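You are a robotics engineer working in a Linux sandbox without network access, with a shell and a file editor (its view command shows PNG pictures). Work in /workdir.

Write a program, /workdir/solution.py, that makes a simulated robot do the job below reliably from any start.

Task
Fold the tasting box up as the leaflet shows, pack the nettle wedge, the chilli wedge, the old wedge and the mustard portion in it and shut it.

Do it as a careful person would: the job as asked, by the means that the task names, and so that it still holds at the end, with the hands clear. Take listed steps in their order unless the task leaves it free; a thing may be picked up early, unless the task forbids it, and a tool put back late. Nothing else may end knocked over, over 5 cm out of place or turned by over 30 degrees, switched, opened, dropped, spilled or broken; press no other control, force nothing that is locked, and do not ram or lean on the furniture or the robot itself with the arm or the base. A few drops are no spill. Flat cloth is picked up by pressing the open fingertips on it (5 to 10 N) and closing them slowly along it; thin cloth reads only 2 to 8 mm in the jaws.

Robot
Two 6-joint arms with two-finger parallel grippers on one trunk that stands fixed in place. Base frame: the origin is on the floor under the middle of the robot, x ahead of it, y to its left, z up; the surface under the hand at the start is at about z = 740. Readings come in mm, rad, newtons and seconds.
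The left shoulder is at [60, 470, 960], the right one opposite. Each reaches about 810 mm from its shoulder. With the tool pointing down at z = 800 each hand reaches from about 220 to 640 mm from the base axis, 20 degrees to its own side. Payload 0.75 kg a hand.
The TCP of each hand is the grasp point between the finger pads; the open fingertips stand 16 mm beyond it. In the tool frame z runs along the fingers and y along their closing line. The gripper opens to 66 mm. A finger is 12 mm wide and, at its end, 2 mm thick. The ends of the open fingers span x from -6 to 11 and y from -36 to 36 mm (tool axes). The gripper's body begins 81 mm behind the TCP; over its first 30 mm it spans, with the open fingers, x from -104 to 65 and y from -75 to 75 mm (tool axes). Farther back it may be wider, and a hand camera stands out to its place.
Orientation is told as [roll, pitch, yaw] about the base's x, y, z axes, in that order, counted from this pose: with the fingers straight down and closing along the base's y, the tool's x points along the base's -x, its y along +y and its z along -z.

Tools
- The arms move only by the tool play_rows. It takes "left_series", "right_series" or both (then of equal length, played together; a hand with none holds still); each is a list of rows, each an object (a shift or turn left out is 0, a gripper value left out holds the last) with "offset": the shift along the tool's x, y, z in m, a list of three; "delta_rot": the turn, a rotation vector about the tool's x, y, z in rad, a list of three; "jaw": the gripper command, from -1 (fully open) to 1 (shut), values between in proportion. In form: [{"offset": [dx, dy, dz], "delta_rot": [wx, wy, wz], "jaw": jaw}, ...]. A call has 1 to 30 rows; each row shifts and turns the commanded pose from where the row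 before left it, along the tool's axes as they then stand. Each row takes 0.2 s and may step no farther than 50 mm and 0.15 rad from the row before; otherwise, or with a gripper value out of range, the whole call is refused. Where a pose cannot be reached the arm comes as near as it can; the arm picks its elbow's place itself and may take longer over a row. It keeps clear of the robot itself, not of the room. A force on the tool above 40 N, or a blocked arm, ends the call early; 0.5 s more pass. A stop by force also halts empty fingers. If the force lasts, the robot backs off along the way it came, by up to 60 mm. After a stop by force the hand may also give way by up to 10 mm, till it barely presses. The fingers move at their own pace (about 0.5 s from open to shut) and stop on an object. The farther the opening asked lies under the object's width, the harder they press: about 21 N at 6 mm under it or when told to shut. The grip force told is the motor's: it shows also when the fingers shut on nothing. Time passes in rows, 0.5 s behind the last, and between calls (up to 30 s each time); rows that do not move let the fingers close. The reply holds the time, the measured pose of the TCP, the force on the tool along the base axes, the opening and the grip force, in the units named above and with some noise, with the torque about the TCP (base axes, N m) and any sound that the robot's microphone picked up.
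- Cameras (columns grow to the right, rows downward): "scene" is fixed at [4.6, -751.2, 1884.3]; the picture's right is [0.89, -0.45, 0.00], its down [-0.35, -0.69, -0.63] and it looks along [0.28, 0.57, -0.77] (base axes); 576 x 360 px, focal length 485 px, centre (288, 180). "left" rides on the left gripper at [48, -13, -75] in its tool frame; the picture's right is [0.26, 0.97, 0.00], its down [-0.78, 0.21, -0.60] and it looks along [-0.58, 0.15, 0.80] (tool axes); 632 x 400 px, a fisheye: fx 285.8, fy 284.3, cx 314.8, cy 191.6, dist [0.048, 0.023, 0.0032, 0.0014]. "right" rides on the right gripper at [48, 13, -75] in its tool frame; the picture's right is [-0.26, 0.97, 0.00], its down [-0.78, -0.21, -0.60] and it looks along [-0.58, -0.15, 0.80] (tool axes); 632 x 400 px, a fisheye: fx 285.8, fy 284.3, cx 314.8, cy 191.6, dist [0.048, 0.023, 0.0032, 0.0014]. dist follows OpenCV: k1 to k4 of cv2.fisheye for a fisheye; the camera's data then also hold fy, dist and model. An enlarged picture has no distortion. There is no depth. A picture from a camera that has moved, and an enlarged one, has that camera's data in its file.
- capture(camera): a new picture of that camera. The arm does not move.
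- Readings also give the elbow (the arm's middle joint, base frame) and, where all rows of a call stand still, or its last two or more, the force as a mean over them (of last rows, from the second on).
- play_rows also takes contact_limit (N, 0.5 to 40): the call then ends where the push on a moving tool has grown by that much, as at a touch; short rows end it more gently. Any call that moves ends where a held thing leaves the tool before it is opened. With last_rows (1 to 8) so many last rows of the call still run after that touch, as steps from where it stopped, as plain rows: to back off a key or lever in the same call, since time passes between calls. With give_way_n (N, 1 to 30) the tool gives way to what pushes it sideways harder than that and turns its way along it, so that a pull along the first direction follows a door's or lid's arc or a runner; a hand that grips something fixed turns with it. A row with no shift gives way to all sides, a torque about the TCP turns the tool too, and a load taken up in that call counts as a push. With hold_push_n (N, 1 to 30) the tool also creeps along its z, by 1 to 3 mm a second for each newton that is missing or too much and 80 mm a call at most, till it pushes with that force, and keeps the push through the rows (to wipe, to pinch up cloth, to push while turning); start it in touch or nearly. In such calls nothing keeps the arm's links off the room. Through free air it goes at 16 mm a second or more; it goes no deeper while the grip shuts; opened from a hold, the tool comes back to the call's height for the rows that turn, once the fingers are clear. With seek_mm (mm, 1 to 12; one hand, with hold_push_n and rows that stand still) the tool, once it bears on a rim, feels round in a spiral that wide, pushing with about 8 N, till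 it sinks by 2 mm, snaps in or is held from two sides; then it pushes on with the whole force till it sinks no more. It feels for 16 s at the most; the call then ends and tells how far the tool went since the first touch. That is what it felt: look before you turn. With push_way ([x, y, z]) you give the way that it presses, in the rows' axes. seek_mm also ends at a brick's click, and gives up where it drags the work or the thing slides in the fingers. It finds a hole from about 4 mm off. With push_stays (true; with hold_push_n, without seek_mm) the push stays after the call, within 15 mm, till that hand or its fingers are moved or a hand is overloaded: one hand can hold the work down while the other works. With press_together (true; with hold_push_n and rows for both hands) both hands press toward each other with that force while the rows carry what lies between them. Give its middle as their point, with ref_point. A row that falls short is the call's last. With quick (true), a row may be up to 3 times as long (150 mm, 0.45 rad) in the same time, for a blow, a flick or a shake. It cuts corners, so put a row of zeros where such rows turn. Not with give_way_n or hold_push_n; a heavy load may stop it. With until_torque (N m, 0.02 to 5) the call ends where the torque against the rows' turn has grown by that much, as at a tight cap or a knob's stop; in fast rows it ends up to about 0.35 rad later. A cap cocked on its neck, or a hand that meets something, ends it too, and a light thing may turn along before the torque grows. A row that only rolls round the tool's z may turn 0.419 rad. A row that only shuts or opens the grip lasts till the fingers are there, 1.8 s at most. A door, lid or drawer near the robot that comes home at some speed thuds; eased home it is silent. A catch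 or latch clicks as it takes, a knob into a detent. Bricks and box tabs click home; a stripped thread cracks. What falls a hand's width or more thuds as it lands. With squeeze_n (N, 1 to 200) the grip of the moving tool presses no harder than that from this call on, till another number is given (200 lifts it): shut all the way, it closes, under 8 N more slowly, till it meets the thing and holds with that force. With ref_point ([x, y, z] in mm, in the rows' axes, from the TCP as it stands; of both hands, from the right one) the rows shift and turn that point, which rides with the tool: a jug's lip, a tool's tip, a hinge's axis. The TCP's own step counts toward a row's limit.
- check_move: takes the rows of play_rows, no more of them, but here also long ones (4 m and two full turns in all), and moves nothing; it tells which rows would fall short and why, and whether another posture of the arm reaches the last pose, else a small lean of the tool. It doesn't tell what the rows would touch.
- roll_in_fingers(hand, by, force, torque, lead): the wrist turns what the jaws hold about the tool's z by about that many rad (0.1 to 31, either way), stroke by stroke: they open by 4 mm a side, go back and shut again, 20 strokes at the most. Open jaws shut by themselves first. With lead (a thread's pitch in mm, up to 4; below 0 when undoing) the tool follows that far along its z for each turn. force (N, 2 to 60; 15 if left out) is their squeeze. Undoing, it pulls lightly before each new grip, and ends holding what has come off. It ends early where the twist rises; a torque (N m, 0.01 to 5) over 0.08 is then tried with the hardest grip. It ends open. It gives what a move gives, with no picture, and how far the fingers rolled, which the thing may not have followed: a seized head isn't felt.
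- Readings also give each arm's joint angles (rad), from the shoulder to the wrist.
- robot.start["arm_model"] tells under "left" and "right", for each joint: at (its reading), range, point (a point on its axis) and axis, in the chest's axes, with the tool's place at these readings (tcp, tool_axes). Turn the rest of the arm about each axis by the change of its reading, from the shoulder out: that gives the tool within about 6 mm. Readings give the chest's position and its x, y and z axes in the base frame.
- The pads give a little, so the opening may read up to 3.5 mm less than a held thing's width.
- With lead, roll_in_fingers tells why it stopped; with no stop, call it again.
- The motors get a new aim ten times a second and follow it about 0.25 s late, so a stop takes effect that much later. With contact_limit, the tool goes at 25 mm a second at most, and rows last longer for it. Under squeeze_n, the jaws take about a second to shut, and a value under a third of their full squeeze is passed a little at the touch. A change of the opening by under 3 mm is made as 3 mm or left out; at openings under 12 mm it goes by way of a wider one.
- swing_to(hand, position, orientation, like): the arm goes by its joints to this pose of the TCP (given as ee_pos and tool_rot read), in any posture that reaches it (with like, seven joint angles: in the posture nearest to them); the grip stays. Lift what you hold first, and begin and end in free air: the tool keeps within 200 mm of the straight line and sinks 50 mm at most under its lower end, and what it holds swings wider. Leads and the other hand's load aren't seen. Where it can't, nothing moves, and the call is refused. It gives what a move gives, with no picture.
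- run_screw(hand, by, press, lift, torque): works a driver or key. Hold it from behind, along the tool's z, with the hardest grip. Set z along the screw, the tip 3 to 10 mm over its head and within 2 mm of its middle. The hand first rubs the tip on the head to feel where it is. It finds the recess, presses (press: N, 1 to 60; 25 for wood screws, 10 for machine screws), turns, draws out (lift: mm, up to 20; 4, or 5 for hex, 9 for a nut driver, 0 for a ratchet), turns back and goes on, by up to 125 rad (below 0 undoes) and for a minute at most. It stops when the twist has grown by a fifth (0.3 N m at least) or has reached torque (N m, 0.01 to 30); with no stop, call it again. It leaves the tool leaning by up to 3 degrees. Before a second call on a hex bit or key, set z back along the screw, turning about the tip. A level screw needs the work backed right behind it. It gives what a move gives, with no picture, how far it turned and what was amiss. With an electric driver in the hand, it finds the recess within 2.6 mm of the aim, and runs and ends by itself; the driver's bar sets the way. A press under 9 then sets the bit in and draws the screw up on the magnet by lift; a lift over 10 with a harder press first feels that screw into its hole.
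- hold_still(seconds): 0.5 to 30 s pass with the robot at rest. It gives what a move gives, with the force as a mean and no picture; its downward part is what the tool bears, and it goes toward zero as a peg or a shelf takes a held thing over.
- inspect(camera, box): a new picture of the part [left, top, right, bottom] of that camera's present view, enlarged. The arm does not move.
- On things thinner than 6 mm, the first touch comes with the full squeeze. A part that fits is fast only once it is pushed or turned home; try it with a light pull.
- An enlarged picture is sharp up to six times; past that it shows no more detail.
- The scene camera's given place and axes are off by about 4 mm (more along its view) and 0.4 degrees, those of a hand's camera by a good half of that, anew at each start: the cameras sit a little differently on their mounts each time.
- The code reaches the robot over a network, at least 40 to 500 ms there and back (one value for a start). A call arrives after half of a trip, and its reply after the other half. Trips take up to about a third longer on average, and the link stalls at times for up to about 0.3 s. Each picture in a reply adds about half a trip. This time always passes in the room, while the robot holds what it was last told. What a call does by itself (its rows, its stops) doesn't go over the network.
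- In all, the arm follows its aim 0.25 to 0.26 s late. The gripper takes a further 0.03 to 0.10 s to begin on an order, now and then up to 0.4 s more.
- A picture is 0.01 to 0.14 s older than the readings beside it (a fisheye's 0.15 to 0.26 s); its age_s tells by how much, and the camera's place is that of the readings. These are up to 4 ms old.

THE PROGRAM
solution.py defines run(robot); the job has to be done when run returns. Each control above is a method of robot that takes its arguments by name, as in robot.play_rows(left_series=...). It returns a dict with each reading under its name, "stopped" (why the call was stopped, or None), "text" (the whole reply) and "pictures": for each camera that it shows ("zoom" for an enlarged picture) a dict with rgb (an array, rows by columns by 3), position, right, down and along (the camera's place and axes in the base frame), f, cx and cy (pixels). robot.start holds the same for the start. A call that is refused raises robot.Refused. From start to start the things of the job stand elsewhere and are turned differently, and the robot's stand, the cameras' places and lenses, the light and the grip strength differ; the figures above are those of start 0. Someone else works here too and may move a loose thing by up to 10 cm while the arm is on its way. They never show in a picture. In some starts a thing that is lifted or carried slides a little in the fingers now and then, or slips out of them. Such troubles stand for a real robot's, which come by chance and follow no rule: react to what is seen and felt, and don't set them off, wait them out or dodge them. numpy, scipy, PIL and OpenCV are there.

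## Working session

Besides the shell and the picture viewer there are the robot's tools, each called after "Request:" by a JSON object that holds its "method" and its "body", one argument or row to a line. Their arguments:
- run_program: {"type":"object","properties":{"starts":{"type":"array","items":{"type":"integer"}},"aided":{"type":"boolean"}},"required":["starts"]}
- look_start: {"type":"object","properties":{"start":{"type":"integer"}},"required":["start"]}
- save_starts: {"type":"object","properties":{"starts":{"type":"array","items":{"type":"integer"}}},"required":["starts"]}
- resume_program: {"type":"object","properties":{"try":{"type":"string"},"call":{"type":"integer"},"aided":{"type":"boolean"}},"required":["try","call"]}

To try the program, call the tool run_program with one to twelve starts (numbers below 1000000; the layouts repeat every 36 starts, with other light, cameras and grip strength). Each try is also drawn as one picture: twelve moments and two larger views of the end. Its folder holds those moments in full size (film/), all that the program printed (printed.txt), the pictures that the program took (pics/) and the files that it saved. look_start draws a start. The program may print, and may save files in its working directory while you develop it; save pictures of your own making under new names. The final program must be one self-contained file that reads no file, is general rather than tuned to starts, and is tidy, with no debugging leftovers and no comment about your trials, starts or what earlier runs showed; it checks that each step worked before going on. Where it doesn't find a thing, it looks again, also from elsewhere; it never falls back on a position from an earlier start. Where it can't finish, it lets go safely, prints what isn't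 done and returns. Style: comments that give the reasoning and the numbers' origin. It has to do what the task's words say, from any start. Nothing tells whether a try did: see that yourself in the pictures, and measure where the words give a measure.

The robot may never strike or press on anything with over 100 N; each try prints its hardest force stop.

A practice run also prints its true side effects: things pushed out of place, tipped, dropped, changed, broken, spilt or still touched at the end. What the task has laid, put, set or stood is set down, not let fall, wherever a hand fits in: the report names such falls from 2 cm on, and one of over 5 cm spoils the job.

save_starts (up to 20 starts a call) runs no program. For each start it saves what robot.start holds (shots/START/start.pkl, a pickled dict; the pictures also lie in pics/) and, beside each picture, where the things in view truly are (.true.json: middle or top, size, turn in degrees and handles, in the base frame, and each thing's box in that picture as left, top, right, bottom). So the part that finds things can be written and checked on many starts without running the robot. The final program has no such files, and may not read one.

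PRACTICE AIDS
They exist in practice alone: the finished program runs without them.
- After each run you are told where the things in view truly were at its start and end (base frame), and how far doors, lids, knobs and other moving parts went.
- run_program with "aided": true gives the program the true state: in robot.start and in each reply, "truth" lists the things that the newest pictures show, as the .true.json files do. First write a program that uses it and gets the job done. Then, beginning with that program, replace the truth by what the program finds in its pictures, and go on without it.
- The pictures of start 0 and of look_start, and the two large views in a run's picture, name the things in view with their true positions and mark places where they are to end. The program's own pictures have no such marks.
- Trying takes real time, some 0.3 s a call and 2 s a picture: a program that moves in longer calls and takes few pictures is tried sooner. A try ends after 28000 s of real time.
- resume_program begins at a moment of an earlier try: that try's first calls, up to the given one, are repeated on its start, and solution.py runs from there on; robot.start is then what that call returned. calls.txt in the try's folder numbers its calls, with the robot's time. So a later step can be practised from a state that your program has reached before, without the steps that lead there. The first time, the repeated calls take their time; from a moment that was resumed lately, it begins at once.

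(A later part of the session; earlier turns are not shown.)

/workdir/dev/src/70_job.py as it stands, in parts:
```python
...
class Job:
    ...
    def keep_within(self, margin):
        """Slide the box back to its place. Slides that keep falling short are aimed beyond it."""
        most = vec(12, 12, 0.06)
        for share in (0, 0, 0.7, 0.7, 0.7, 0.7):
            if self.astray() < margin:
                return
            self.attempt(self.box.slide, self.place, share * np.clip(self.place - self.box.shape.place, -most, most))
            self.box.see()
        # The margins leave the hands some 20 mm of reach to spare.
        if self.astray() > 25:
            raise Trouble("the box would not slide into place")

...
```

```bash
cd /workdir; cat dev/src/65_pack.py
```

```text
# ---------------------------------------------------------------------------------------------
# Packing
# ---------------------------------------------------------------------------------------------

# The wedges lie on the tray's diagonals, their points 6 mm from the middle: that leaves room for
# the fingers on both sides of each, and 7 mm for the lid's wings along the walls.
SLOTS = {name: vec(60 * np.cos(rad(angle)), 60 * np.sin(rad(angle)), rad(angle))
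         for name, angle in zip(PORTIONS, (45, 135, -45, -135))}
# A portion that slipped out over a wall would tumble. So each is first set down on the flat lid,
# and then goes in low and lengthwise, through the gap of 62 mm between the back ears.
ENTRIES = {name: rad(90) * np.sign(slot[1]) for name, slot in SLOTS.items()}
LOW, IN_GAP = 35, 46     # its foot's height: just above the others, and where the ears' corners are cut off
UPRIGHT_REACH = 570      # from the shoulder, seen from above, for a hand that points straight down
MOUNT = (-118, 0, -95)   # the outer, lower edge of the camera's mount, in the tool frame
SQUEEZE = 4.5            # N; soft food dents from 7 N on, and the first touch overshoots a little


def outlines(shape, standing=False):
    """The panels as they are seen from above: all, or only those that stand up."""
    corners = [apply(move, np.vstack([PANELS[name].corners + UP * z for z in (0, CARD)]))
               for name, move in shape.moves().items()]
    return [X for X in corners if not standing or X[:, 2].max() > TABLE + 10]


def clearance(X, others):
    """How far, seen from above, the hull of some points lies from the hulls of others."""
    def hull(X):
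        corners = cv2.convexHull(X[:, :2].astype(np.float32))[:, 0]
        return corners, unit((np.roll(corners, -1, 0) - corners)[:, ::-1] * (1, -1))

    def apart(A, B):
        return ((B[0] @ A[1].T).min(0) - (A[0] * A[1]).sum(1)).max()

    mine = hull(np.asarray(X))
    return min((max(apart(mine, other), apart(other, mine)) for other in map(hull, others)), default=np.inf)


def fingers(T, opening, length):
    """The two fingers, from their ends up by some length; they flare by 14 and 20 degrees."""
    return [apply(T, [(x + np.sign(x) * 0.25 * up, side * (opening / 2 + y * (2 + 0.35 * up)), 16 - up)
                      for x in (-4, 10) for y in (0, 1) for up in (0, length)]) for side in (1, -1)]


def mount_room(T):
    """How well the camera mount keeps off the robot's platform, and off the leaflet behind the box."""
    x, y, _ = apply(T, MOUNT)
    return min(x - 180, np.hypot(x - 750, y) - 250, 150) - 10 * T[0, 0]


def hand_for(place):
    """The hand on a place's side. The middle belongs to the left one, which fills the tray."""
    return HANDS[int(place[1] < -40)]


class Packer:
    """Finds the portions, and carries them aside or into the box."""

    def __init__(self, folder):
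        self.folder, self.rig = folder, folder.rig
        self.places = {}            # where each portion was last seen or put
        self.views = []             # the last survey of the table

    def ground(self, place):
        return TABLE + CARD * (clearance(footprint("", place), outlines(self.folder.shape)) < 0)

    def others(self, name):
        return [footprint(*item) for item in self.places.items() if item[0] != name]

    def fits(self, name, T, opening):
        """Whether the fingers keep clear of the walls, and of the other portions, which are lower."""
        return all(clearance(X, things) > 0
                   for things, length in ((outlines(self.folder.shape, True), 41), (self.others(name), 20))
                   for X in fingers(T, opening, length))

    def survey(self):
        """Look over the whole table; gives all that may be a portion, the surest first."""
        rig, self.views, found = self.rig, [], []
        for x, z, lean in ((300, 1060, 18), (330, 1120, 0), (330, 1120, -16), (330, 1120, -32)):
            rig.play({hand: rig.joint_track(hand, [tip_at((x, 380 * arm.side, z), hand_axes((lean, 0)))], 66)
                      for hand, arm in rig.arms.items()})
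            self.views += rig.look(*HANDS)
        rig.rest()
        self.views.append(rig.overview())
        for view in self.views:
            found += portions_in(view, (500, 0), (300, 650))
            found += portions_in(view, apply(self.folder.shape.frame, -120 * V)[:2], (130, 250), TABLE + CARD)
        return sorted(found, key=lambda match: -match[0])

    def glance(self, hand, name, place, span):
        """How well a hand's camera shows a portion near a place, and where."""
        view, = self.rig.look(hand)
        found = portions_in(view, place[:2], span, self.ground(place))
        log('   look', name, place[:2], [(round(float(s), 2), n[:3], np.round(p * (1, 1, 57.3)).tolist()) for s, n, p in found])
        return next(((score, seen) for score, kind, seen in found if kind == name), (0, None))

    def look_at(self, name, place):
        """Look for a portion from close by, twice if it is not where it was; True if it is found."""
        for _ in range(2):
            hand = hand_for(place)
            arm, point = self.rig.arms[hand], vec(*place[:2], TABLE + 110)
            out = unit((point - arm.shoulder) * (1, 1, 0))
            R = about_z(np.arctan2(out[1], out[0])) @ hand_axes((-12, 0))
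            poses = [tip_at(point - back * out, R) for back in range(50, 200, 10)]
            self.rig.make_way(hand)
            self.rig.travel(hand, next((T for T in poses if arm.solve(T) is not None), poses[-1]), jaw=66)
            score, seen = self.glance(hand, name, place, 125)
            if seen is None:
                return False
            if score > 0.45 and np.linalg.norm((seen - place)[:2]) < 40:
                self.places[name] = seen
                return True
            place = seen
        return False

    def locate(self, name):
        """Where a portion is right now."""
        if name in self.places and self.look_at(name, self.places[name]):
            return self.places[name]
        for _ in range(2):
            tried = []
            for _, kind, place in self.survey():
                if kind == name and len(tried) < 4 and all(np.linalg.norm((place - p)[:2]) > 40 for p in tried):
                    tried.append(place)
                    if self.look_at(name, place):
                        return self.places[name]
        raise Trouble(f"the {name} is not to be found")

    def grips(self, name, place, tilt):
        """The poses within reach that grip a portion 7 mm above its foot, and the openings that
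        there is room for, the roomiest first. The hand leans toward its shoulder by up to `tilt`."""
        arm, wedge, grips = self.rig.arms[hand_for(place)], "wedge" in name, []
        out = unit((place - arm.shoulder) * (1, 1, 0))
        for flip in [0, 180] if wedge else range(0, 360, 30):
            R = about_z(place[2] + rad(flip))
            # Lifted between jaws that slope by over 8 degrees, a portion may twist out of them.
            # Leaning by over 50, the hand's camera would meet the table.
            R = R @ turn(rad(np.clip(tilt * np.cross(out, UP) @ R, (-8, -50, 0), (8, 50, 0)))) @ TOOL_DOWN
            height = max(7, 3 + np.abs(R[2]) @ (7, 33, 0)) + self.ground(place) - TABLE
            # The pads meet a wedge with their edges, so their middles lie 8 mm short of its centre of mass.
            T = tip_at(apply(flat(*place), (-8 * wedge, 0, height)), R)
            if apply(T, MOUNT)[2] < TABLE + 55 or any(arm.solve(raised(T, up)) is None for up in (-5, 85)):
                continue
            openings = [width for width in ((66, 56, 48, 44) if wedge else (66, 60)) if self.fits(name, T, width)]
            if openings:
                grips.append((mount_room(T) + openings[0], T, openings[0]))
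        return [grip[1:] for grip in sorted(grips, key=lambda grip: -grip[0])]

    def stations(self, name, goal):
        """The places that a portion has to pass on its way to a goal, each with a height."""
        shape, place = self.folder.shape, self.places[name]
        (_, v, yaw), end = shape.local(place), shape.local(goal)
        if np.abs(end[:2]).max() < 90:
            along = ENTRIES[name] if "wedge" in name else yaw
            way = [((0, at, along), height) for at, height in ((-165, LOW), (-140, IN_GAP), (-48, IN_GAP)) if at > v]
        elif np.abs(end[0]) < 90 and end[1] < -125 < v:
            # Round the far side: it turns where its point clears the wall, and goes on lengthwise.
            way = [(at, LOW) for at in ((160, v, yaw), (160, v, end[2]), (142, -125, end[2]), (90, -165, end[2]))]
        else:
            # The hand draws back from the leaflet before it turns.
            way = [(shape.local((min(place[0], 500), *place[1:])), LOW)]
        return [(place, LOW), *[(shape.on_table(at), height) for at, height in way], (goal, LOW)]

    def route(self, name, grip, goal):
        """The hand's poses that take a portion to a goal; None if it cannot, or would graze a wall."""
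        place, walls = self.places[name], outlines(self.folder.shape, True)
        arm, hold = self.rig.arms[hand_for(place)], inverse(flat(*place)) @ raised(grip, TABLE - self.ground(place))
        stations = [np.r_[at, height] for at, height in self.stations(name, goal)]

        def carried(station):
            return raised(flat(*station[:3]), station[3]) @ hold

        drop = carried(np.r_[goal, self.ground(goal) - TABLE])
        joints = [arm.solve(T) for T in (*map(carried, stations), raised(drop, -5), raised(drop, 80))]
        if any(q is None for q in joints):
            return None
        way = stations[:1]
        for station, change in zip(stations[1:], np.diff(joints, axis=0)):
            # It turns the way that the wrist can.
            roll = change[0] - change[5]
            station[2] = way[-1][2] + roll + (station[2] - way[-1][2] - roll + np.pi) % (2 * np.pi) - np.pi
            count = int(np.linalg.norm((station - way[-1]) * (1, 1, 100, 1)) / 22) + 2
            way += list(np.linspace(way[-1], station, count)[1:])
        room = [clearance(footprint(name, station[:3]), walls) for station in way]
        if min(room) < min(0, room[0]) - 2 or any(arm.solve(carried(station)) is None for station in way):
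            return None
        return [*map(carried, way), drop]

    def way_for(self, name, goals, tilts):
        """A grip and its opening, one of the goals and the route there; or None."""
        for tilt in tilts:
            for goal, (grip, opening) in product(goals, self.grips(name, self.places[name], tilt)):
                route = self.route(name, grip, goal)
                if route and self.fits(name, route[-1], width_of(name) + 12):
                    return grip, opening, goal, route
        return None

    def take(self, hand, name, grip, opening):
        """Grip a portion, after a last look from just above it; False if it is not there any more."""
        rig, place = self.rig, self.places[name]
        rig.travel(hand, raised(grip, 85), jaw=66)
        rig.go(hand, raised(grip, 55), step=20)
        rig.settle(hand)
        _, seen = self.glance(hand, name, place, 25)
        if (seen is None or np.linalg.norm((seen - place)[:2]) > 7
                or "wedge" in name and np.cos(seen[2] - place[2]) < 0.99):
            return False
        rig.go(hand, raised(grip, 26), jaw=opening, step=15)
        rig.settle(hand)
        rig.go(hand, grip, step=10)
        rig.go(hand, *[(grip, 0, NONE)] * 10, squeeze_n=SQUEEZE)
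        log(f'   grip {rig.arms[hand].width} g{rig.robot.last[hand + "_grasp_force"]}', dev_item(rig, name, hand))
        return abs(rig.arms[hand].width - width_of(name)) < 9

    def carry(self, name, grip, opening, goal, route):
        """Pick a portion up and set it down; False if it was missed or slipped out."""
        rig, hand = self.rig, hand_for(self.places[name])
        arm, (*way, drop), done = rig.arms[hand], route, False
        if self.take(hand, name, grip, opening):
            try:
                # It settles between the pads as it leaves the ground, and so light a grip follows slowly.
                rig.go(hand, *[raised(grip, up) for up in range(1, 11)], *way, step=25, carrying=True)
                log(f'   carried {arm.width}', dev_item(rig, name, hand))
                rig.settle(hand)
                rig.go(hand, raised(drop, 6), *[raised(drop, -1)] * 2, step=6, carrying=True)
                done = arm.width > width_of(name) - 14
            except Trouble as why:
                log('   lost', why, arm.width)
                # A portion that is still in the jaws is taken back, not let fall.
                if arm.width > width_of(name) - 14:
                    here = np.argmin([gap(T, arm.tool())[0] for T in way])
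                    with suppress(Stopped):
                        rig.go(hand, *way[:here][::-1], raised(grip, 6), grip, grip, step=15, carrying=True)
            self.places[name] = goal if done else arm.tip() * (1, 1, 0)
        T, wide = arm.tool(arm.aim), width_of(name) + 12 if done else min(opening, arm.width + 12)
        rig.go(hand, *[(T, wide, NONE)] * 5, (raised(T, TABLE + 115 - T[2, 3]), wide, NONE), step=15, squeeze_n=200)
        log('   put', dev_item(rig, name, hand))
        return done

    def drag(self, name):
        """Pull a portion that lies far out 90 mm toward the arm, with whatever grip reaches it:
        it stays on the table, so it does not matter if it turns. False if no grip does."""
        rig, place = self.rig, self.places[name]
        hand = hand_for(place)
        shift = 90 * unit((rig.arms[hand].shoulder - place) * (1, 1, 0))
        # The open jaws still fit round a wedge if they are off along it by 18 mm, and by 24 degrees.
        offs = product((0, 18, -18), rad([0, 12, -12, 24, -24])) if "wedge" in name else [(0, 0)]
        grips = [grip for along, skew in offs for tilt in range(40, 91, 5)
                 for grip in self.grips(name, place + along * flat(*place)[:3, 0] + (0, 0, skew), tilt)]
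        if not grips or clearance(footprint(name, place + shift), self.others(name)) < 10:
            return False
        self.take(hand, name, *grips[0])
        if rig.arms[hand].width < 60:
            T = pose(shift) @ grips[0][0]
            rig.go(hand, T, step=8)
            rig.go(hand, *[(T, 66, NONE)] * 5, raised(T, 90), step=15, squeeze_n=200)
            self.places[name] = place + shift
        log('   dragged', dev_item(rig, name, hand))
        return True

    def shove(self, name):
        """Push a portion with the shut fingers: out of a place where the open ones find no
        room beside it, or toward the arm if it lies too far out. False if there is no way to."""
        rig, place = self.rig, self.places[name]
        obstacles = outlines(self.folder.shape, True) + self.others(name)
        hand, pushes = hand_for(place), []
        arm = rig.arms[hand]
        out = unit((place - arm.shoulder) * (1, 1, 0))
        # Pushed square on a face, in line with its centre of mass, it goes straight.
        faces = ((0, 29), (108.6, 17), (-108.6, 17)) if "wedge" in name else [(a, 26) for a in range(0, 360, 30)]
        for (angle, radius), roll, length in product(faces, (90, -90), (45, 25)):
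            face = raised(flat(*place[:2], place[2] + rad(angle)), self.ground(place) - TABLE)
            shift = -length * face[:3, 0]
            for tilt in range(0, 45, 4):
                R = turn(np.cross(out, UP) * rad(tilt)) @ face[:3, :3] @ hand_axes(roll=roll)
                # The fingers reach 12 mm down its side; as they flare and lean, they meet its top edge first.
                touch = radius + 2 + 12 * max(0, np.tan(rad(20) + np.arcsin(R[:, 2] @ face[:3, 0])))
                start, end = (tip_at(apply(face, (x, 0, HIGH - 12)), R) for x in (touch + 9, touch - length))
                if all(arm.solve(raised(T, up)) is not None for T in (start, end) for up in (0, 90)):
                    room = min(clearance(footprint(name, place) + shift, obstacles), 40)
                    if self.fits(name, start, 0) and room > -4:
                        too_far = max(np.linalg.norm((place + shift - arm.shoulder)[:2]) - UPRIGHT_REACH, 0)
                        pushes.append((room - too_far + mount_room(start) / 20 + length / 4, start, end, shift))
                    break
        if not pushes:
            return False
        _, start, end, shift = max(pushes, key=lambda push: push[0])
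        rig.travel(hand, raised(start, 90), jaw=0)
        rig.go(hand, raised(start, 25), step=20)
        rig.settle(hand)
        rig.go(hand, start, end, between(end, start, 0.25), step=6)
        rig.go(hand, raised(between(end, start, 0.25), 90))
        self.places[name] = place + shift
        log('   shoved', dev_item(rig, name, hand))
        return True

    def bare(self, place, radius):
        """Whether the last survey showed table all round a place, or else a portion."""
        points = apply(flat(*place), ring(rad(np.arange(0, 360, 15)), radius, 0))
        seen = np.any([view.sample(view.green, view.project(points)) > 0.65 for view in self.views], 0)
        known = np.any([np.linalg.norm(points[:, :2] - p[:2], axis=1) < 65 for p in self.places.values()], 0)
        return (seen | known).mean() > 0.85

    def set_aside(self, name, taken):
        """Move a portion to the nearest place within easy reach that is clear of some outlines."""
        place = self.places[name]
        arm = self.rig.arms[hand_for(place)]
        others = [p for other, p in self.places.items() if other != name]
        spots = [vec(x, y * arm.side, yaw) for x in range(350, 571, 20) for y in range(370, 481, 20) for yaw in (0, np.pi)]
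        spots = [spot for spot in spots if all(np.linalg.norm((spot - p)[:2]) > 115 for p in others)
                 and self.bare(spot, 55) and clearance(footprint(name, spot), taken) > 33]
        spots.sort(key=lambda spot: np.linalg.norm((spot - place)[:2]) - 30 * np.cos(spot[2] - place[2]))
        way = self.way_for(name, spots[:24], range(0, 41, 4))
        if way:
            self.carry(name, *way)
        elif not (np.linalg.norm((place - arm.shoulder)[:2]) > UPRIGHT_REACH and self.drag(name) or self.shove(name)):
            raise Trouble(f"the {name} cannot be got at")

    def clear(self, taken):
        """Take the portions out of the outlines that the box and the hands are going to need."""
        if not self.views:
            self.places = {name: place for _, name, place in self.survey()[::-1]}
        for name in PORTIONS:
            for _ in range(6):
                if clearance(footprint(name, self.locate(name)), taken) > 22:
                    break
                self.set_aside(name, taken)
            else:
                raise Trouble(f"the {name} is still in the way")
        self.rig.rest()

    def slots(self, name):
        """The free places in the tray: the portion's own slot, the others', and then the nearest."""
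        shape, others = self.folder.shape, self.others(name)
        yaws = rad(np.arange(0, 360, 45)) if "wedge" in name else [0]
        anywhere = sorted(map(np.array, product(range(-52, 53, 13), range(-52, 53, 13), yaws)),
                          key=lambda slot: np.linalg.norm((slot - SLOTS[name])[:2]))
        slots = [shape.on_table(slot) for slot in [SLOTS[name], *SLOTS.values(), *anywhere]
                 if np.abs(footprint(name, slot)[:, :2]).max() < 80]
        if "wedge" not in name:
            slots = [np.r_[slot[:2], self.places[name][2]] for slot in slots]
        return [slot for slot in slots if clearance(footprint(name, slot), others) > 3][:30]

    def is_packed(self, name):
        """Whether a portion lies inside the tray, and clear of where the wings come down (85.6 mm)."""
        return np.abs(footprint(name, self.folder.shape.local(self.places[name]))[:, :2]).max() < 84

    def pack(self, name):
        """A portion that has slipped out, even inside the tray, is picked up again if it can be:
        where it fell, it may be in the others' way."""
        set_down = False
        for count in range(12):
            self.folder.see()
            shape = self.folder.shape
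            u, v, yaw = shape.local(self.locate(name))
            if (set_down or count > 8) and self.is_packed(name):
                return
            inside = abs(u) < 92 and abs(v) < 125
            if inside or (abs(u) < 30 and v < 0 and (np.cos(yaw - ENTRIES[name]) > 0.8 or "wedge" not in name)):
                way = self.way_for(name, self.slots(name), [0])
                set_down = bool(way) and self.carry(name, *way)
                if way or inside and self.shove(name):
                    continue
                if self.is_packed(name):
                    return
                if inside:
                    break
            turns = [ENTRIES[name]] if "wedge" in name else yaw + rad([0, 60, -60])
            on_lid = [shape.on_table((0, at, angle)) for at in (-190, -215) for angle in turns]
            way = self.way_for(name, on_lid, range(0, 17, 4))
            if way:
                self.carry(name, *way)
            else:
                self.set_aside(name, outlines(shape))
        raise Trouble(f"the {name} would not go into the box")
```

```bash
cd /workdir; sed -i 's|# The margins leave the hands some 20 mm of reach to spare.|# If it is only a little off, the work goes on: each move checks its own reach.|' dev/src/70_job.py; python3 dev/final.py; cp solution.py dev/old/final_115.py; python3 -m py_compile solution.py; grep -n -E "dev_|log\(|checkpoint|traceback" solution.py; rm -rf runs/114_*/pics
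```

```text
undefined set()
unused defs set() unused names set() set()
unused attrs set()
2140 lines; longest 123 []
253:# Colours are told by log(red / green) and log(blue / green), which shade hardly changes. Each
274:        logs = np.log(self.rgb + 4)
280:        hues, lights = hues[lights > np.log(60)], lights[lights > np.log(60)]
281:        self.cast, self.table_light = usual or (np.zeros(2), np.log(120))
```

Request:
{"method": "run_program", "body": {
  "starts": [110,111,112,113,114,115,116,117,118,119,120,121]
}}

```text
start 110: the program ran to its end; ended at 2210 s after 969 calls; force stops 0; side effects: none; picture: runs/115_start110/film.png
truly, at the start (base frame, mm): tasting box middle [448.0, 90.0, 741.0], turned -169.0 degrees; nettle wedge middle [455.0, 498.0, 752.0], turned -49.0 degrees; tasting box inside top [448.0, 88.0, 743.0], turned -169.0 degrees; chilli wedge middle [593.0, 380.0, 752.0], turned -173.0 degrees; old wedge middle [677.0, -387.0, 752.0], turned 58.0 degrees; mustard portion middle [359.0, -387.0, 752.0], turned -62.0 degrees; tasting box right back ear middle [355.0, -53.0, 741.0], turned to 0.0 degrees (shut 90.0, open 0.0); tasting box right lid wing middle [389.0, -171.0, 741.0], turned to 0.0 degrees (shut 90.0, open 0.0); tasting box inner wall middle [413.0, 269.0, 741.0], turned to -0.0 degrees (shut 90.0, open 0.0); tasting box wall top middle [419.0, 240.0, 741.0], turned to -0.0 degrees (shut 90.0, open 0.0); tasting box front wall middle [425.0, 211.0, 741.0], turned to -0.0 degrees (shut 90.0, open 0.0); tasting box back wall middle [471.0, -31.0, 741.0], turned to -0.0 degrees (shut 90.0, open 0.0); tasting box right side middle [332.0, 67.0, 741.0], turned to 0.0 degrees (shut 90.0, open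 0.0); tasting box lid middle [494.0, -147.0, 741.0], turned to 0.0 degrees (shut 90.0, open 0.0); tasting box left front ear middle [541.0, 233.0, 741.0], turned to -0.0 degrees (shut 90.0, open 0.0); tasting box right front ear middle [309.0, 188.0, 741.0], turned to -0.0 degrees (shut 90.0, open 0.0)
truly, at the end (base frame, mm): tasting box middle [389.0, 6.0, 741.0], turned -178.0 degrees; tasting box inside top [389.0, 5.0, 743.0], turned -178.0 degrees; tasting box wall top middle [387.0, 100.0, 795.0], turned to 87.7 degrees (shut 90.0, open 0.0); tasting box front wall middle [387.0, 103.0, 768.0], turned to 89.5 degrees (shut 90.0, open 0.0); tasting box inner wall middle [387.0, 96.0, 769.0], turned to 91.5 degrees (shut 90.0, open 0.0); tasting box lid flap middle [387.0, 92.0, 771.0], turned to 87.4 degrees (shut 90.0, open 0.0); tasting box right back ear middle [329.0, -87.0, 768.0], turned to 93.3 degrees (shut 90.0, open 0.0); tasting box back wall middle [392.0, -91.0, 768.0], turned to 88.1 degrees (shut 90.0, open 0.0); tasting box left back ear middle [453.0, -83.0, 767.0], turned to 94.4 degrees (shut 90.0, open 0.0); tasting box lid middle [389.0, 0.0, 794.0], turned to 92.5 degrees (shut 90.0, open 0.0); tasting box right side middle [297.0, 4.0, 768.0], turned to 89.6 degrees (shut 90.0, open 0.0); tasting box right lid wing middle [303.0, 1.0, 773.0], turned to 91.8 degrees (shut 90.0, open 0.0)
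truly, parts that move: tasting box right back ear turns from 90 (shut) to 0 (open) degrees: 0 at the start, -42.9 to 159.8 on the way, 93.3 at the end; tasting box right lid wing turns from 90 (shut) to 0 (open) degrees: 0 at the start, 0 to 155.1 on the way, 91.8 at the end; tasting box inner wall turns from 90 (shut) to 0 (open) degrees: -0 at the start, -0.2 to 100.5 on the way, 91.5 at the end; tasting box wall top turns from 90 (shut) to 0 (open) degrees: -0 at the start, -0.3 to 98.3 on the way, 87.7 at the end; tasting box front wall turns from 90 (shut) to 0 (open) degrees: -0 at the start, -0 to 90.5 on the way, 89.5 at the end; tasting box back wall turns from 90 (shut) to 0 (open) degrees: -0 at the start, -0.8 to 90.6 on the way, 88.1 at the end; tasting box right side turns from 90 (shut) to 0 (open) degrees: 0 at the start, 0 to 150.4 on the way, 89.6 at the end; tasting box lid turns from 90 (shut) to 0 (open) degrees: 0 at the start, -1.2 to 92.5 on the way, 92.5 at the end
The box is folded, packed and shut.

start 111: the program ran to its end; ended at 2343 s after 1016 calls; force stops 0; side effects: none; picture: runs/115_start111/film.png
truly, at the start (base frame, mm): tasting box middle [448.0, 100.0, 741.0], turned -177.0 degrees; nettle wedge middle [562.0, 390.0, 752.0], turned -35.0 degrees; tasting box inside top [448.0, 98.0, 743.0], turned -177.0 degrees; chilli wedge middle [410.0, 439.0, 752.0], turned 139.0 degrees; old wedge middle [377.0, -422.0, 752.0], turned -114.0 degrees; mustard portion middle [697.0, -453.0, 752.0], turned -32.0 degrees; tasting box right lid wing middle [354.0, -151.0, 741.0], turned to 0.0 degrees (shut 90.0, open 0.0); tasting box right back ear middle [337.0, -29.0, 741.0], turned to 0.0 degrees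 (shut 90.0, open 0.0); tasting box lid middle [461.0, -141.0, 741.0], turned to 0.0 degrees (shut 90.0, open 0.0); tasting box right side middle [330.0, 93.0, 741.0], turned to 0.0 degrees (shut 90.0, open 0.0); tasting box back wall middle [455.0, -23.0, 741.0], turned to -0.0 degrees (shut 90.0, open 0.0); tasting box right front ear middle [323.0, 216.0, 741.0], turned to -0.0 degrees (shut 90.0, open 0.0); tasting box lid flap middle [467.0, -254.0, 741.0], turned to 0.0 degrees (shut 90.0, open 0.0); tasting box front wall middle [441.0, 223.0, 741.0], turned to -0.0 degrees (shut 90.0, open 0.0); tasting box left lid wing middle [569.0, -139.0, 741.0], turned to 0.0 degrees (shut 90.0, open 0.0); tasting box wall top middle [439.0, 253.0, 741.0], turned to -0.0 degrees (shut 90.0, open 0.0)
truly, at the end (base frame, mm): tasting box middle [391.0, 0.0, 741.0], turned -180.0 degrees; tasting box inside top [391.0, -1.0, 743.0], turned -180.0 degrees; old wedge middle [425.0, -35.0, 755.0], turned -47.0 degrees; tasting box wall top middle [391.0, 94.0, 795.0], turned to 88.1 degrees (shut 90.0, open 0.0); tasting box front wall middle [391.0, 97.0, 768.0], turned to 89.5 degrees (shut 90.0, open 0.0); tasting box right back ear middle [329.0, -93.0, 768.0], turned to 90.8 degrees (shut 90.0, open 0.0); tasting box back wall middle [392.0, -97.0, 768.0], turned to 88.3 degrees (shut 90.0, open 0.0); tasting box lid flap middle [391.0, 86.0, 771.0], turned to 87.7 degrees (shut 90.0, open 0.0); tasting box left back ear middle [454.0, -90.0, 768.0], turned to 95.3 degrees (shut 90.0, open 0.0); tasting box lid middle [391.0, -6.0, 794.0], turned to 92.2 degrees (shut 90.0, open 0.0); tasting box right lid wing middle [305.0, -3.0, 773.0], turned to 93.2 degrees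 (shut 90.0, open 0.0); tasting box right side middle [299.0, 0.0, 768.0], turned to 89.5 degrees (shut 90.0, open 0.0)
truly, parts that move: tasting box right lid wing turns from 90 (shut) to 0 (open) degrees: 0 at the start, 0 to 156.3 on the way, 93.2 at the end; tasting box right back ear turns from 90 (shut) to 0 (open) degrees: 0 at the start, -43.1 to 153.8 on the way, 90.8 at the end; tasting box lid turns from 90 (shut) to 0 (open) degrees: 0 at the start, -1 to 92.5 on the way, 92.2 at the end; tasting box right side turns from 90 (shut) to 0 (open) degrees: 0 at the start, 0 to 150.5 on the way, 89.5 at the end; tasting box back wall turns from 90 (shut) to 0 (open) degrees: -0 at the start, -0.8 to 90.6 on the way, 88.3 at the end; tasting box right front ear turns from 90 (shut) to 0 (open) degrees: -0 at the start, -43.2 to 153.4 on the way, 89.6 at the end; tasting box lid flap turns from 90 (shut) to 0 (open) degrees: 0 at the start, 0 to 122.4 on the way, 87.7 at the end; tasting box front wall turns from 90 (shut) to 0 (open) degrees: -0 at the start, -0 to 90.5 on the way, 89.5 at the end
The box is folded, packed and shut.

start 112: the program ran to its end; ended at 1434 s after 630 calls; force stops 0; side effects: none; picture: runs/115_start112/film.png
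truly, at the start (base frame, mm): tasting box middle [367.0, 132.0, 741.0], turned -177.0 degrees; tasting box inside top [368.0, 130.0, 743.0], turned -177.0 degrees; chilli wedge middle [397.0, 421.0, 752.0], turned -165.0 degrees; old wedge middle [619.0, -325.0, 752.0], turned -54.0 degrees; mustard portion middle [343.0, -352.0, 752.0], turned 61.0 degrees; tasting box front wall middle [362.0, 255.0, 741.0], turned to -0.0 degrees (shut 90.0, open 0.0); tasting box wall top middle [360.0, 285.0, 741.0], turned to -0.0 degrees (shut 90.0, open 0.0); tasting box inner wall middle [359.0, 314.0, 741.0], turned to -0.0 degrees (shut 90.0, open 0.0); tasting box right front ear middle [244.0, 249.0, 741.0], turned to -0.0 degrees (shut 90.0, open 0.0); tasting box left front ear middle [480.0, 260.0, 741.0], turned to -0.0 degrees (shut 90.0, open 0.0); tasting box right side middle [249.0, 126.0, 741.0], turned to 0.0 degrees (shut 90.0, open 0.0); tasting box left side middle [486.0, 137.0, 741.0], turned to 0.0 degrees (shut 90.0, open 0.0); tasting box right lid wing middle [271.0, -118.0, 741.0], turned to 0.0 degrees (shut 90.0, open 0.0); tasting box right back ear middle [255.0, 4.0, 741.0], turned to 0.0 degrees (shut 90.0, open 0.0); tasting box lid middle [379.0, -109.0, 741.0], turned to 0.0 degrees (shut 90.0, open 0.0); tasting box back wall middle [373.0, 9.0, 741.0], turned to -0.0 degrees (shut 90.0, open 0.0)
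truly, at the end (base frame, mm): tasting box middle [353.0, 206.0, 742.0], turned -179.0 degrees; nettle wedge middle [512.0, 455.0, 752.0], turned 43.0 degrees; chilli wedge middle [397.0, 421.0, 752.0], turned -165.0 degrees; old wedge middle [619.0, -325.0, 752.0], turned -54.0 degrees; mustard portion middle [350.0, -391.0, 752.0], turned 61.0 degrees; tasting box wall top middle [351.0, 299.0, 795.0], turned to 89.9 degrees (shut 90.0, open 0.0); tasting box front wall middle [351.0, 302.0, 768.0], turned to 89.5 degrees (shut 90.0, open 0.0); tasting box inner wall middle [352.0, 295.0, 768.0], turned to 89.4 degrees (shut 90.0, open 0.0); tasting box right side middle [262.0, 204.0, 768.0], turned to 90.0 degrees (shut 90.0, open 0.0); tasting box left side middle [444.0, 207.0, 768.0], turned to 91.4 degrees (shut 90.0, open 0.0); tasting box lid flap middle [359.0, -149.0, 742.0], turned to 0.2 degrees (shut 90.0, open 0.0); tasting box right back ear middle [292.0, 113.0, 768.0], turned to 93.0 degrees (shut 90.0, open 0.0); tasting box left back ear middle [416.0, 116.0, 768.0], turned to 94.7 degrees (shut 90.0, open 0.0); tasting box back wall middle [355.0, 82.0, 742.0], turned to -0.6 degrees (shut 90.0, open 0.0); tasting box lid middle [357.0, -36.0, 741.0], turned to 0.4 degrees (shut 90.0, open 0.0); ring weight middle [515.0, -732.0, 750.0], turned -90.0 degrees
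truly, parts that move: tasting box front wall turns from 90 (shut) to 0 (open) degrees: -0 at the start, -0 to 90.5 on the way, 89.5 at the end; tasting box wall top turns from 90 (shut) to 0 (open) degrees: -0 at the start, -0 to 98.3 on the way, 89.9 at the end; tasting box inner wall turns from 90 (shut) to 0 (open) degrees: -0 at the start, -1.6 to 99.3 on the way, 89.4 at the end; tasting box right front ear turns from 90 (shut) to 0 (open) degrees: -0 at the start, -43.2 to 153.1 on the way, 89.6 at the end; tasting box left front ear turns from 90 (shut) to 0 (open) degrees: -0 at the start, -66.7 to 158.8 on the way, 89.6 at the end; tasting box right side turns from 90 (shut) to 0 (open) degrees: 0 at the start, 0 to 150.4 on the way, 90 at the end; tasting box left side turns from 90 (shut) to 0 (open) degrees: 0 at the start, 0 to 156.9 on the way, 91.4 at the end; tasting box right lid wing turns from 90 (shut) to 0 (open) degrees: 0 at the start, 0 to 0 on the way, 0 at the end
Not done: pack the portions, fold the wings and the flap in, shut the lid (the nettle wedge would not go into the box).

start 113: the program ran to its end; ended at 1884 s after 973 calls; force stops 0; side effects: none; picture: runs/115_start113/film.png
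truly, at the start (base frame, mm): tasting box middle [403.0, 104.0, 741.0], turned 161.0 degrees; nettle wedge middle [531.0, 407.0, 752.0], turned 111.0 degrees; tasting box inside top [403.0, 102.0, 743.0], turned 161.0 degrees; chilli wedge middle [425.0, 424.0, 752.0], turned -98.0 degrees; old wedge middle [579.0, -427.0, 752.0], turned -113.0 degrees; mustard portion middle [431.0, -330.0, 752.0], turned -5.0 degrees; tasting box right lid wing middle [223.0, -94.0, 741.0], turned to 0.0 degrees (shut 90.0, open 0.0); tasting box right back ear middle [252.0, 25.0, 741.0], turned to 0.0 degrees (shut 90.0, open 0.0); tasting box lid middle [326.0, -125.0, 741.0], turned to 0.0 degrees (shut 90.0, open 0.0); tasting box back wall middle [364.0, -13.0, 741.0], turned to -0.0 degrees (shut 90.0, open 0.0); tasting box right front ear middle [331.0, 258.0, 741.0], turned to -0.0 degrees (shut 90.0, open 0.0); tasting box front wall middle [443.0, 220.0, 741.0], turned to -0.0 degrees (shut 90.0, open 0.0); tasting box wall top middle [452.0, 249.0, 741.0], turned to -0.0 degrees (shut 90.0, open 0.0); tasting box right side middle [291.0, 142.0, 741.0], turned to 0.0 degrees (shut 90.0, open 0.0); tasting box inner wall middle [462.0, 277.0, 741.0], turned to -0.0 degrees (shut 90.0, open 0.0); tasting box lid flap middle [290.0, -232.0, 741.0], turned to 0.0 degrees (shut 90.0, open 0.0)
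truly, at the end (base frame, mm): tasting box middle [387.0, 9.0, 741.0], turned -179.0 degrees; tasting box inside top [388.0, 7.0, 743.0], turned -179.0 degrees; mustard portion middle [399.0, -28.0, 755.0], turned -4.0 degrees; tasting box wall top middle [386.0, 102.0, 795.0], turned to 87.4 degrees (shut 90.0, open 0.0); tasting box front wall middle [386.0, 106.0, 768.0], turned to 89.5 degrees (shut 90.0, open 0.0); tasting box inner wall middle [386.0, 98.0, 769.0], turned to 91.8 degrees (shut 90.0, open 0.0); tasting box lid flap middle [386.0, 94.0, 774.0], turned to 88.2 degrees (shut 90.0, open 0.0); tasting box right back ear middle [327.0, -86.0, 768.0], turned to 89.5 degrees (shut 90.0, open 0.0); tasting box back wall middle [389.0, -89.0, 768.0], turned to 88.0 degrees (shut 90.0, open 0.0); tasting box left back ear middle [451.0, -81.0, 768.0], turned to 93.6 degrees (shut 90.0, open 0.0); tasting box lid middle [388.0, 2.0, 795.0], turned to 91.6 degrees (shut 90.0, open 0.0); tasting box right lid wing middle [302.0, 4.0, 774.0], turned to 92.8 degrees (shut 90.0, open 0.0); tasting box right side middle [296.0, 7.0, 768.0], turned to 90.3 degrees (shut 90.0, open 0.0)
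truly, parts that move: tasting box right lid wing turns from 90 (shut) to 0 (open) degrees: 0 at the start, 0 to 157.2 on the way, 92.8 at the end; tasting box right back ear turns from 90 (shut) to 0 (open) degrees: 0 at the start, -37.3 to 149.8 on the way, 89.5 at the end; tasting box lid turns from 90 (shut) to 0 (open) degrees: 0 at the start, -0.1 to 91.7 on the way, 91.6 at the end; tasting box back wall turns from 90 (shut) to 0 (open) degrees: -0 at the start, -0.7 to 90.5 on the way, 88 at the end; tasting box right front ear turns from 90 (shut) to 0 (open) degrees: -0 at the start, -37.3 to 151.8 on the way, 89.6 at the end; tasting box front wall turns from 90 (shut) to 0 (open) degrees: -0 at the start, -0 to 90.6 on the way, 89.5 at the end; tasting box wall top turns from 90 (shut) to 0 (open) degrees: -0 at the start, -0 to 98.3 on the way, 87.4 at the end; tasting box right side turns from 90 (shut) to 0 (open) degrees: 0 at the start, 0 to 148.9 on the way, 90.3 at the end
The box is folded, packed and shut.

start 114: the program ran to its end; ended at 2054 s after 997 calls; force stops 0; side effects: none; picture: runs/115_start114/film.png
truly, at the start (base frame, mm): tasting box middle [422.0, -38.0, 741.0], turned 146.0 degrees; nettle wedge middle [486.0, 274.0, 752.0], turned 7.0 degrees; tasting box inside top [421.0, -39.0, 743.0], turned 146.0 degrees; chilli wedge middle [300.0, 385.0, 752.0], turned -33.0 degrees; old wedge middle [345.0, -456.0, 752.0], turned 77.0 degrees; mustard portion middle [485.0, -396.0, 752.0], turned -85.0 degrees; tasting box right front ear middle [394.0, 130.0, 741.0], turned to -0.0 degrees (shut 90.0, open 0.0); tasting box right side middle [325.0, 29.0, 741.0], turned to 0.0 degrees (shut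 90.0, open 0.0); tasting box back wall middle [353.0, -140.0, 741.0], turned to -0.0 degrees (shut 90.0, open 0.0); tasting box left back ear middle [451.0, -205.0, 741.0], turned to 0.0 degrees (shut 90.0, open 0.0); tasting box lid middle [287.0, -237.0, 741.0], turned to 0.0 degrees (shut 90.0, open 0.0); tasting box left lid wing middle [374.0, -301.0, 741.0], turned to 0.0 degrees (shut 90.0, open 0.0); tasting box front wall middle [492.0, 64.0, 741.0], turned to -0.0 degrees (shut 90.0, open 0.0); tasting box wall top middle [508.0, 89.0, 741.0], turned to -0.0 degrees (shut 90.0, open 0.0); tasting box inner wall middle [525.0, 113.0, 741.0], turned to -0.0 degrees (shut 90.0, open 0.0); tasting box right back ear middle [256.0, -73.0, 741.0], turned to 0.0 degrees (shut 90.0, open 0.0)
truly, at the end (base frame, mm): tasting box middle [393.0, 13.0, 741.0], turned -178.0 degrees; tasting box inside top [393.0, 11.0, 743.0], turned -178.0 degrees; old wedge middle [428.0, -17.0, 755.0], turned -44.0 degrees; tasting box wall top middle [390.0, 107.0, 795.0], turned to 87.0 degrees (shut 90.0, open 0.0); tasting box front wall middle [390.0, 110.0, 768.0], turned to 89.5 degrees (shut 90.0, open 0.0); tasting box inner wall middle [390.0, 103.0, 769.0], turned to 92.2 degrees (shut 90.0, open 0.0); tasting box lid flap middle [390.0, 98.0, 774.0], turned to 88.2 degrees (shut 90.0, open 0.0); tasting box right back ear middle [333.0, -81.0, 768.0], turned to 92.3 degrees (shut 90.0, open 0.0); tasting box back wall middle [396.0, -84.0, 768.0], turned to 87.9 degrees (shut 90.0, open 0.0); tasting box left back ear middle [458.0, -77.0, 768.0], turned to 92.5 degrees (shut 90.0, open 0.0); tasting box lid middle [393.0, 6.0, 795.0], turned to 91.5 degrees (shut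 90.0, open 0.0); tasting box right lid wing middle [307.0, 7.0, 775.0], turned to 93.5 degrees (shut 90.0, open 0.0); tasting box right side middle [301.0, 10.0, 768.0], turned to 89.6 degrees (shut 90.0, open 0.0)
truly, parts that move: tasting box right front ear turns from 90 (shut) to 0 (open) degrees: -0 at the start, -47.6 to 151.6 on the way, 89.6 at the end; tasting box right side turns from 90 (shut) to 0 (open) degrees: 0 at the start, 0 to 151.6 on the way, 89.6 at the end; tasting box back wall turns from 90 (shut) to 0 (open) degrees: -0 at the start, -0.1 to 90.5 on the way, 87.9 at the end; tasting box left back ear turns from 90 (shut) to 0 (open) degrees: 0 at the start, -51.2 to 160.1 on the way, 92.5 at the end; tasting box lid turns from 90 (shut) to 0 (open) degrees: 0 at the start, -1.3 to 91.7 on the way, 91.5 at the end; tasting box left lid wing turns from 90 (shut) to 0 (open) degrees: 0 at the start, 0 to 160.1 on the way, 92.5 at the end; tasting box front wall turns from 90 (shut) to 0 (open) degrees: -0 at the start, -0 to 90.5 on the way, 89.5 at the end; tasting box wall top turns from 90 (shut) to 0 (open) degrees: -0 at the start, -0.8 to 98 on the way, 87 at the end
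The box is folded, packed and shut.

start 115: the program ran to its end; ended at 2080 s after 1022 calls; force stops 0; side effects: none; picture: runs/115_start115/film.png
truly, at the start (base frame, mm): tasting box middle [471.0, 109.0, 741.0], turned 171.0 degrees; nettle wedge middle [667.0, 384.0, 752.0], turned -165.0 degrees; tasting box inside top [470.0, 108.0, 743.0], turned 171.0 degrees; chilli wedge middle [451.0, 410.0, 752.0], turned -143.0 degrees; old wedge middle [529.0, -438.0, 752.0], turned 9.0 degrees; mustard portion middle [418.0, -361.0, 752.0], turned 89.0 degrees; tasting box right front ear middle [372.0, 248.0, 741.0], turned to -0.0 degrees (shut 90.0, open 0.0); tasting box right side middle [354.0, 127.0, 741.0], turned to 0.0 degrees (shut 90.0, open 0.0); tasting box front wall middle [489.0, 231.0, 741.0], turned to -0.0 degrees (shut 90.0, open 0.0); tasting box wall top middle [494.0, 261.0, 741.0], turned to -0.0 degrees (shut 90.0, open 0.0); tasting box inner wall middle [498.0, 290.0, 741.0], turned to -0.0 degrees (shut 90.0, open 0.0); tasting box right lid wing middle [327.0, -117.0, 741.0], turned to 0.0 degrees (shut 90.0, open 0.0); tasting box right back ear middle [336.0, 6.0, 741.0], turned to 0.0 degrees (shut 90.0, open 0.0); tasting box lid middle [435.0, -129.0, 741.0], turned to 0.0 degrees (shut 90.0, open 0.0); tasting box back wall middle [452.0, -13.0, 741.0], turned to -0.0 degrees (shut 90.0, open 0.0); tasting box left front ear middle [606.0, 213.0, 741.0], turned to -0.0 degrees (shut 90.0, open 0.0)
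truly, at the end (base frame, mm): tasting box middle [389.0, 2.0, 741.0], turned -179.0 degrees; tasting box inside top [389.0, 0.0, 743.0], turned -179.0 degrees; tasting box wall top middle [388.0, 95.0, 795.0], turned to 89.8 degrees (shut 90.0, open 0.0); tasting box front wall middle [388.0, 98.0, 768.0], turned to 89.5 degrees (shut 90.0, open 0.0); tasting box inner wall middle [388.0, 91.0, 768.0], turned to 89.4 degrees (shut 90.0, open 0.0); tasting box right back ear middle [328.0, -93.0, 768.0], turned to 89.5 degrees (shut 90.0, open 0.0); tasting box back wall middle [390.0, -96.0, 768.0], turned to 87.7 degrees (shut 90.0, open 0.0); tasting box lid flap middle [388.0, 87.0, 767.0], turned to 86.0 degrees (shut 90.0, open 0.0); tasting box left back ear middle [453.0, -91.0, 768.0], turned to 89.5 degrees (shut 90.0, open 0.0); tasting box lid middle [389.0, -5.0, 792.0], turned to 93.8 degrees (shut 90.0, open 0.0); tasting box right side middle [297.0, 0.0, 768.0], turned to 89.6 degrees (shut 90.0, open 0.0); tasting box right lid wing middle [303.0, -4.0, 771.0], turned to 92.5 degrees (shut 90.0, open 0.0)
truly, parts that move: tasting box right front ear turns from 90 (shut) to 0 (open) degrees: -0 at the start, -42.5 to 153.9 on the way, 89.6 at the end; tasting box right side turns from 90 (shut) to 0 (open) degrees: 0 at the start, 0 to 150.3 on the way, 89.6 at the end; tasting box front wall turns from 90 (shut) to 0 (open) degrees: -0 at the start, -0 to 90.5 on the way, 89.5 at the end; tasting box wall top turns from 90 (shut) to 0 (open) degrees: -0 at the start, -0 to 98.2 on the way, 89.8 at the end; tasting box inner wall turns from 90 (shut) to 0 (open) degrees: -0 at the start, -0 to 99.7 on the way, 89.4 at the end; tasting box right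 lid wing turns from 90 (shut) to 0 (open) degrees: 0 at the start, 0 to 156.1 on the way, 92.5 at the end; tasting box right back ear turns from 90 (shut) to 0 (open) degrees: 0 at the start, -42.4 to 151.7 on the way, 89.5 at the end; tasting box lid turns from 90 (shut) to 0 (open) degrees: 0 at the start, -1.1 to 93.8 on the way, 93.8 at the end
The box is folded, packed and shut.

start 116: the program ran to its end; ended at 1769 s after 923 calls; force stops 0; side effects: none; picture: runs/115_start116/film.png
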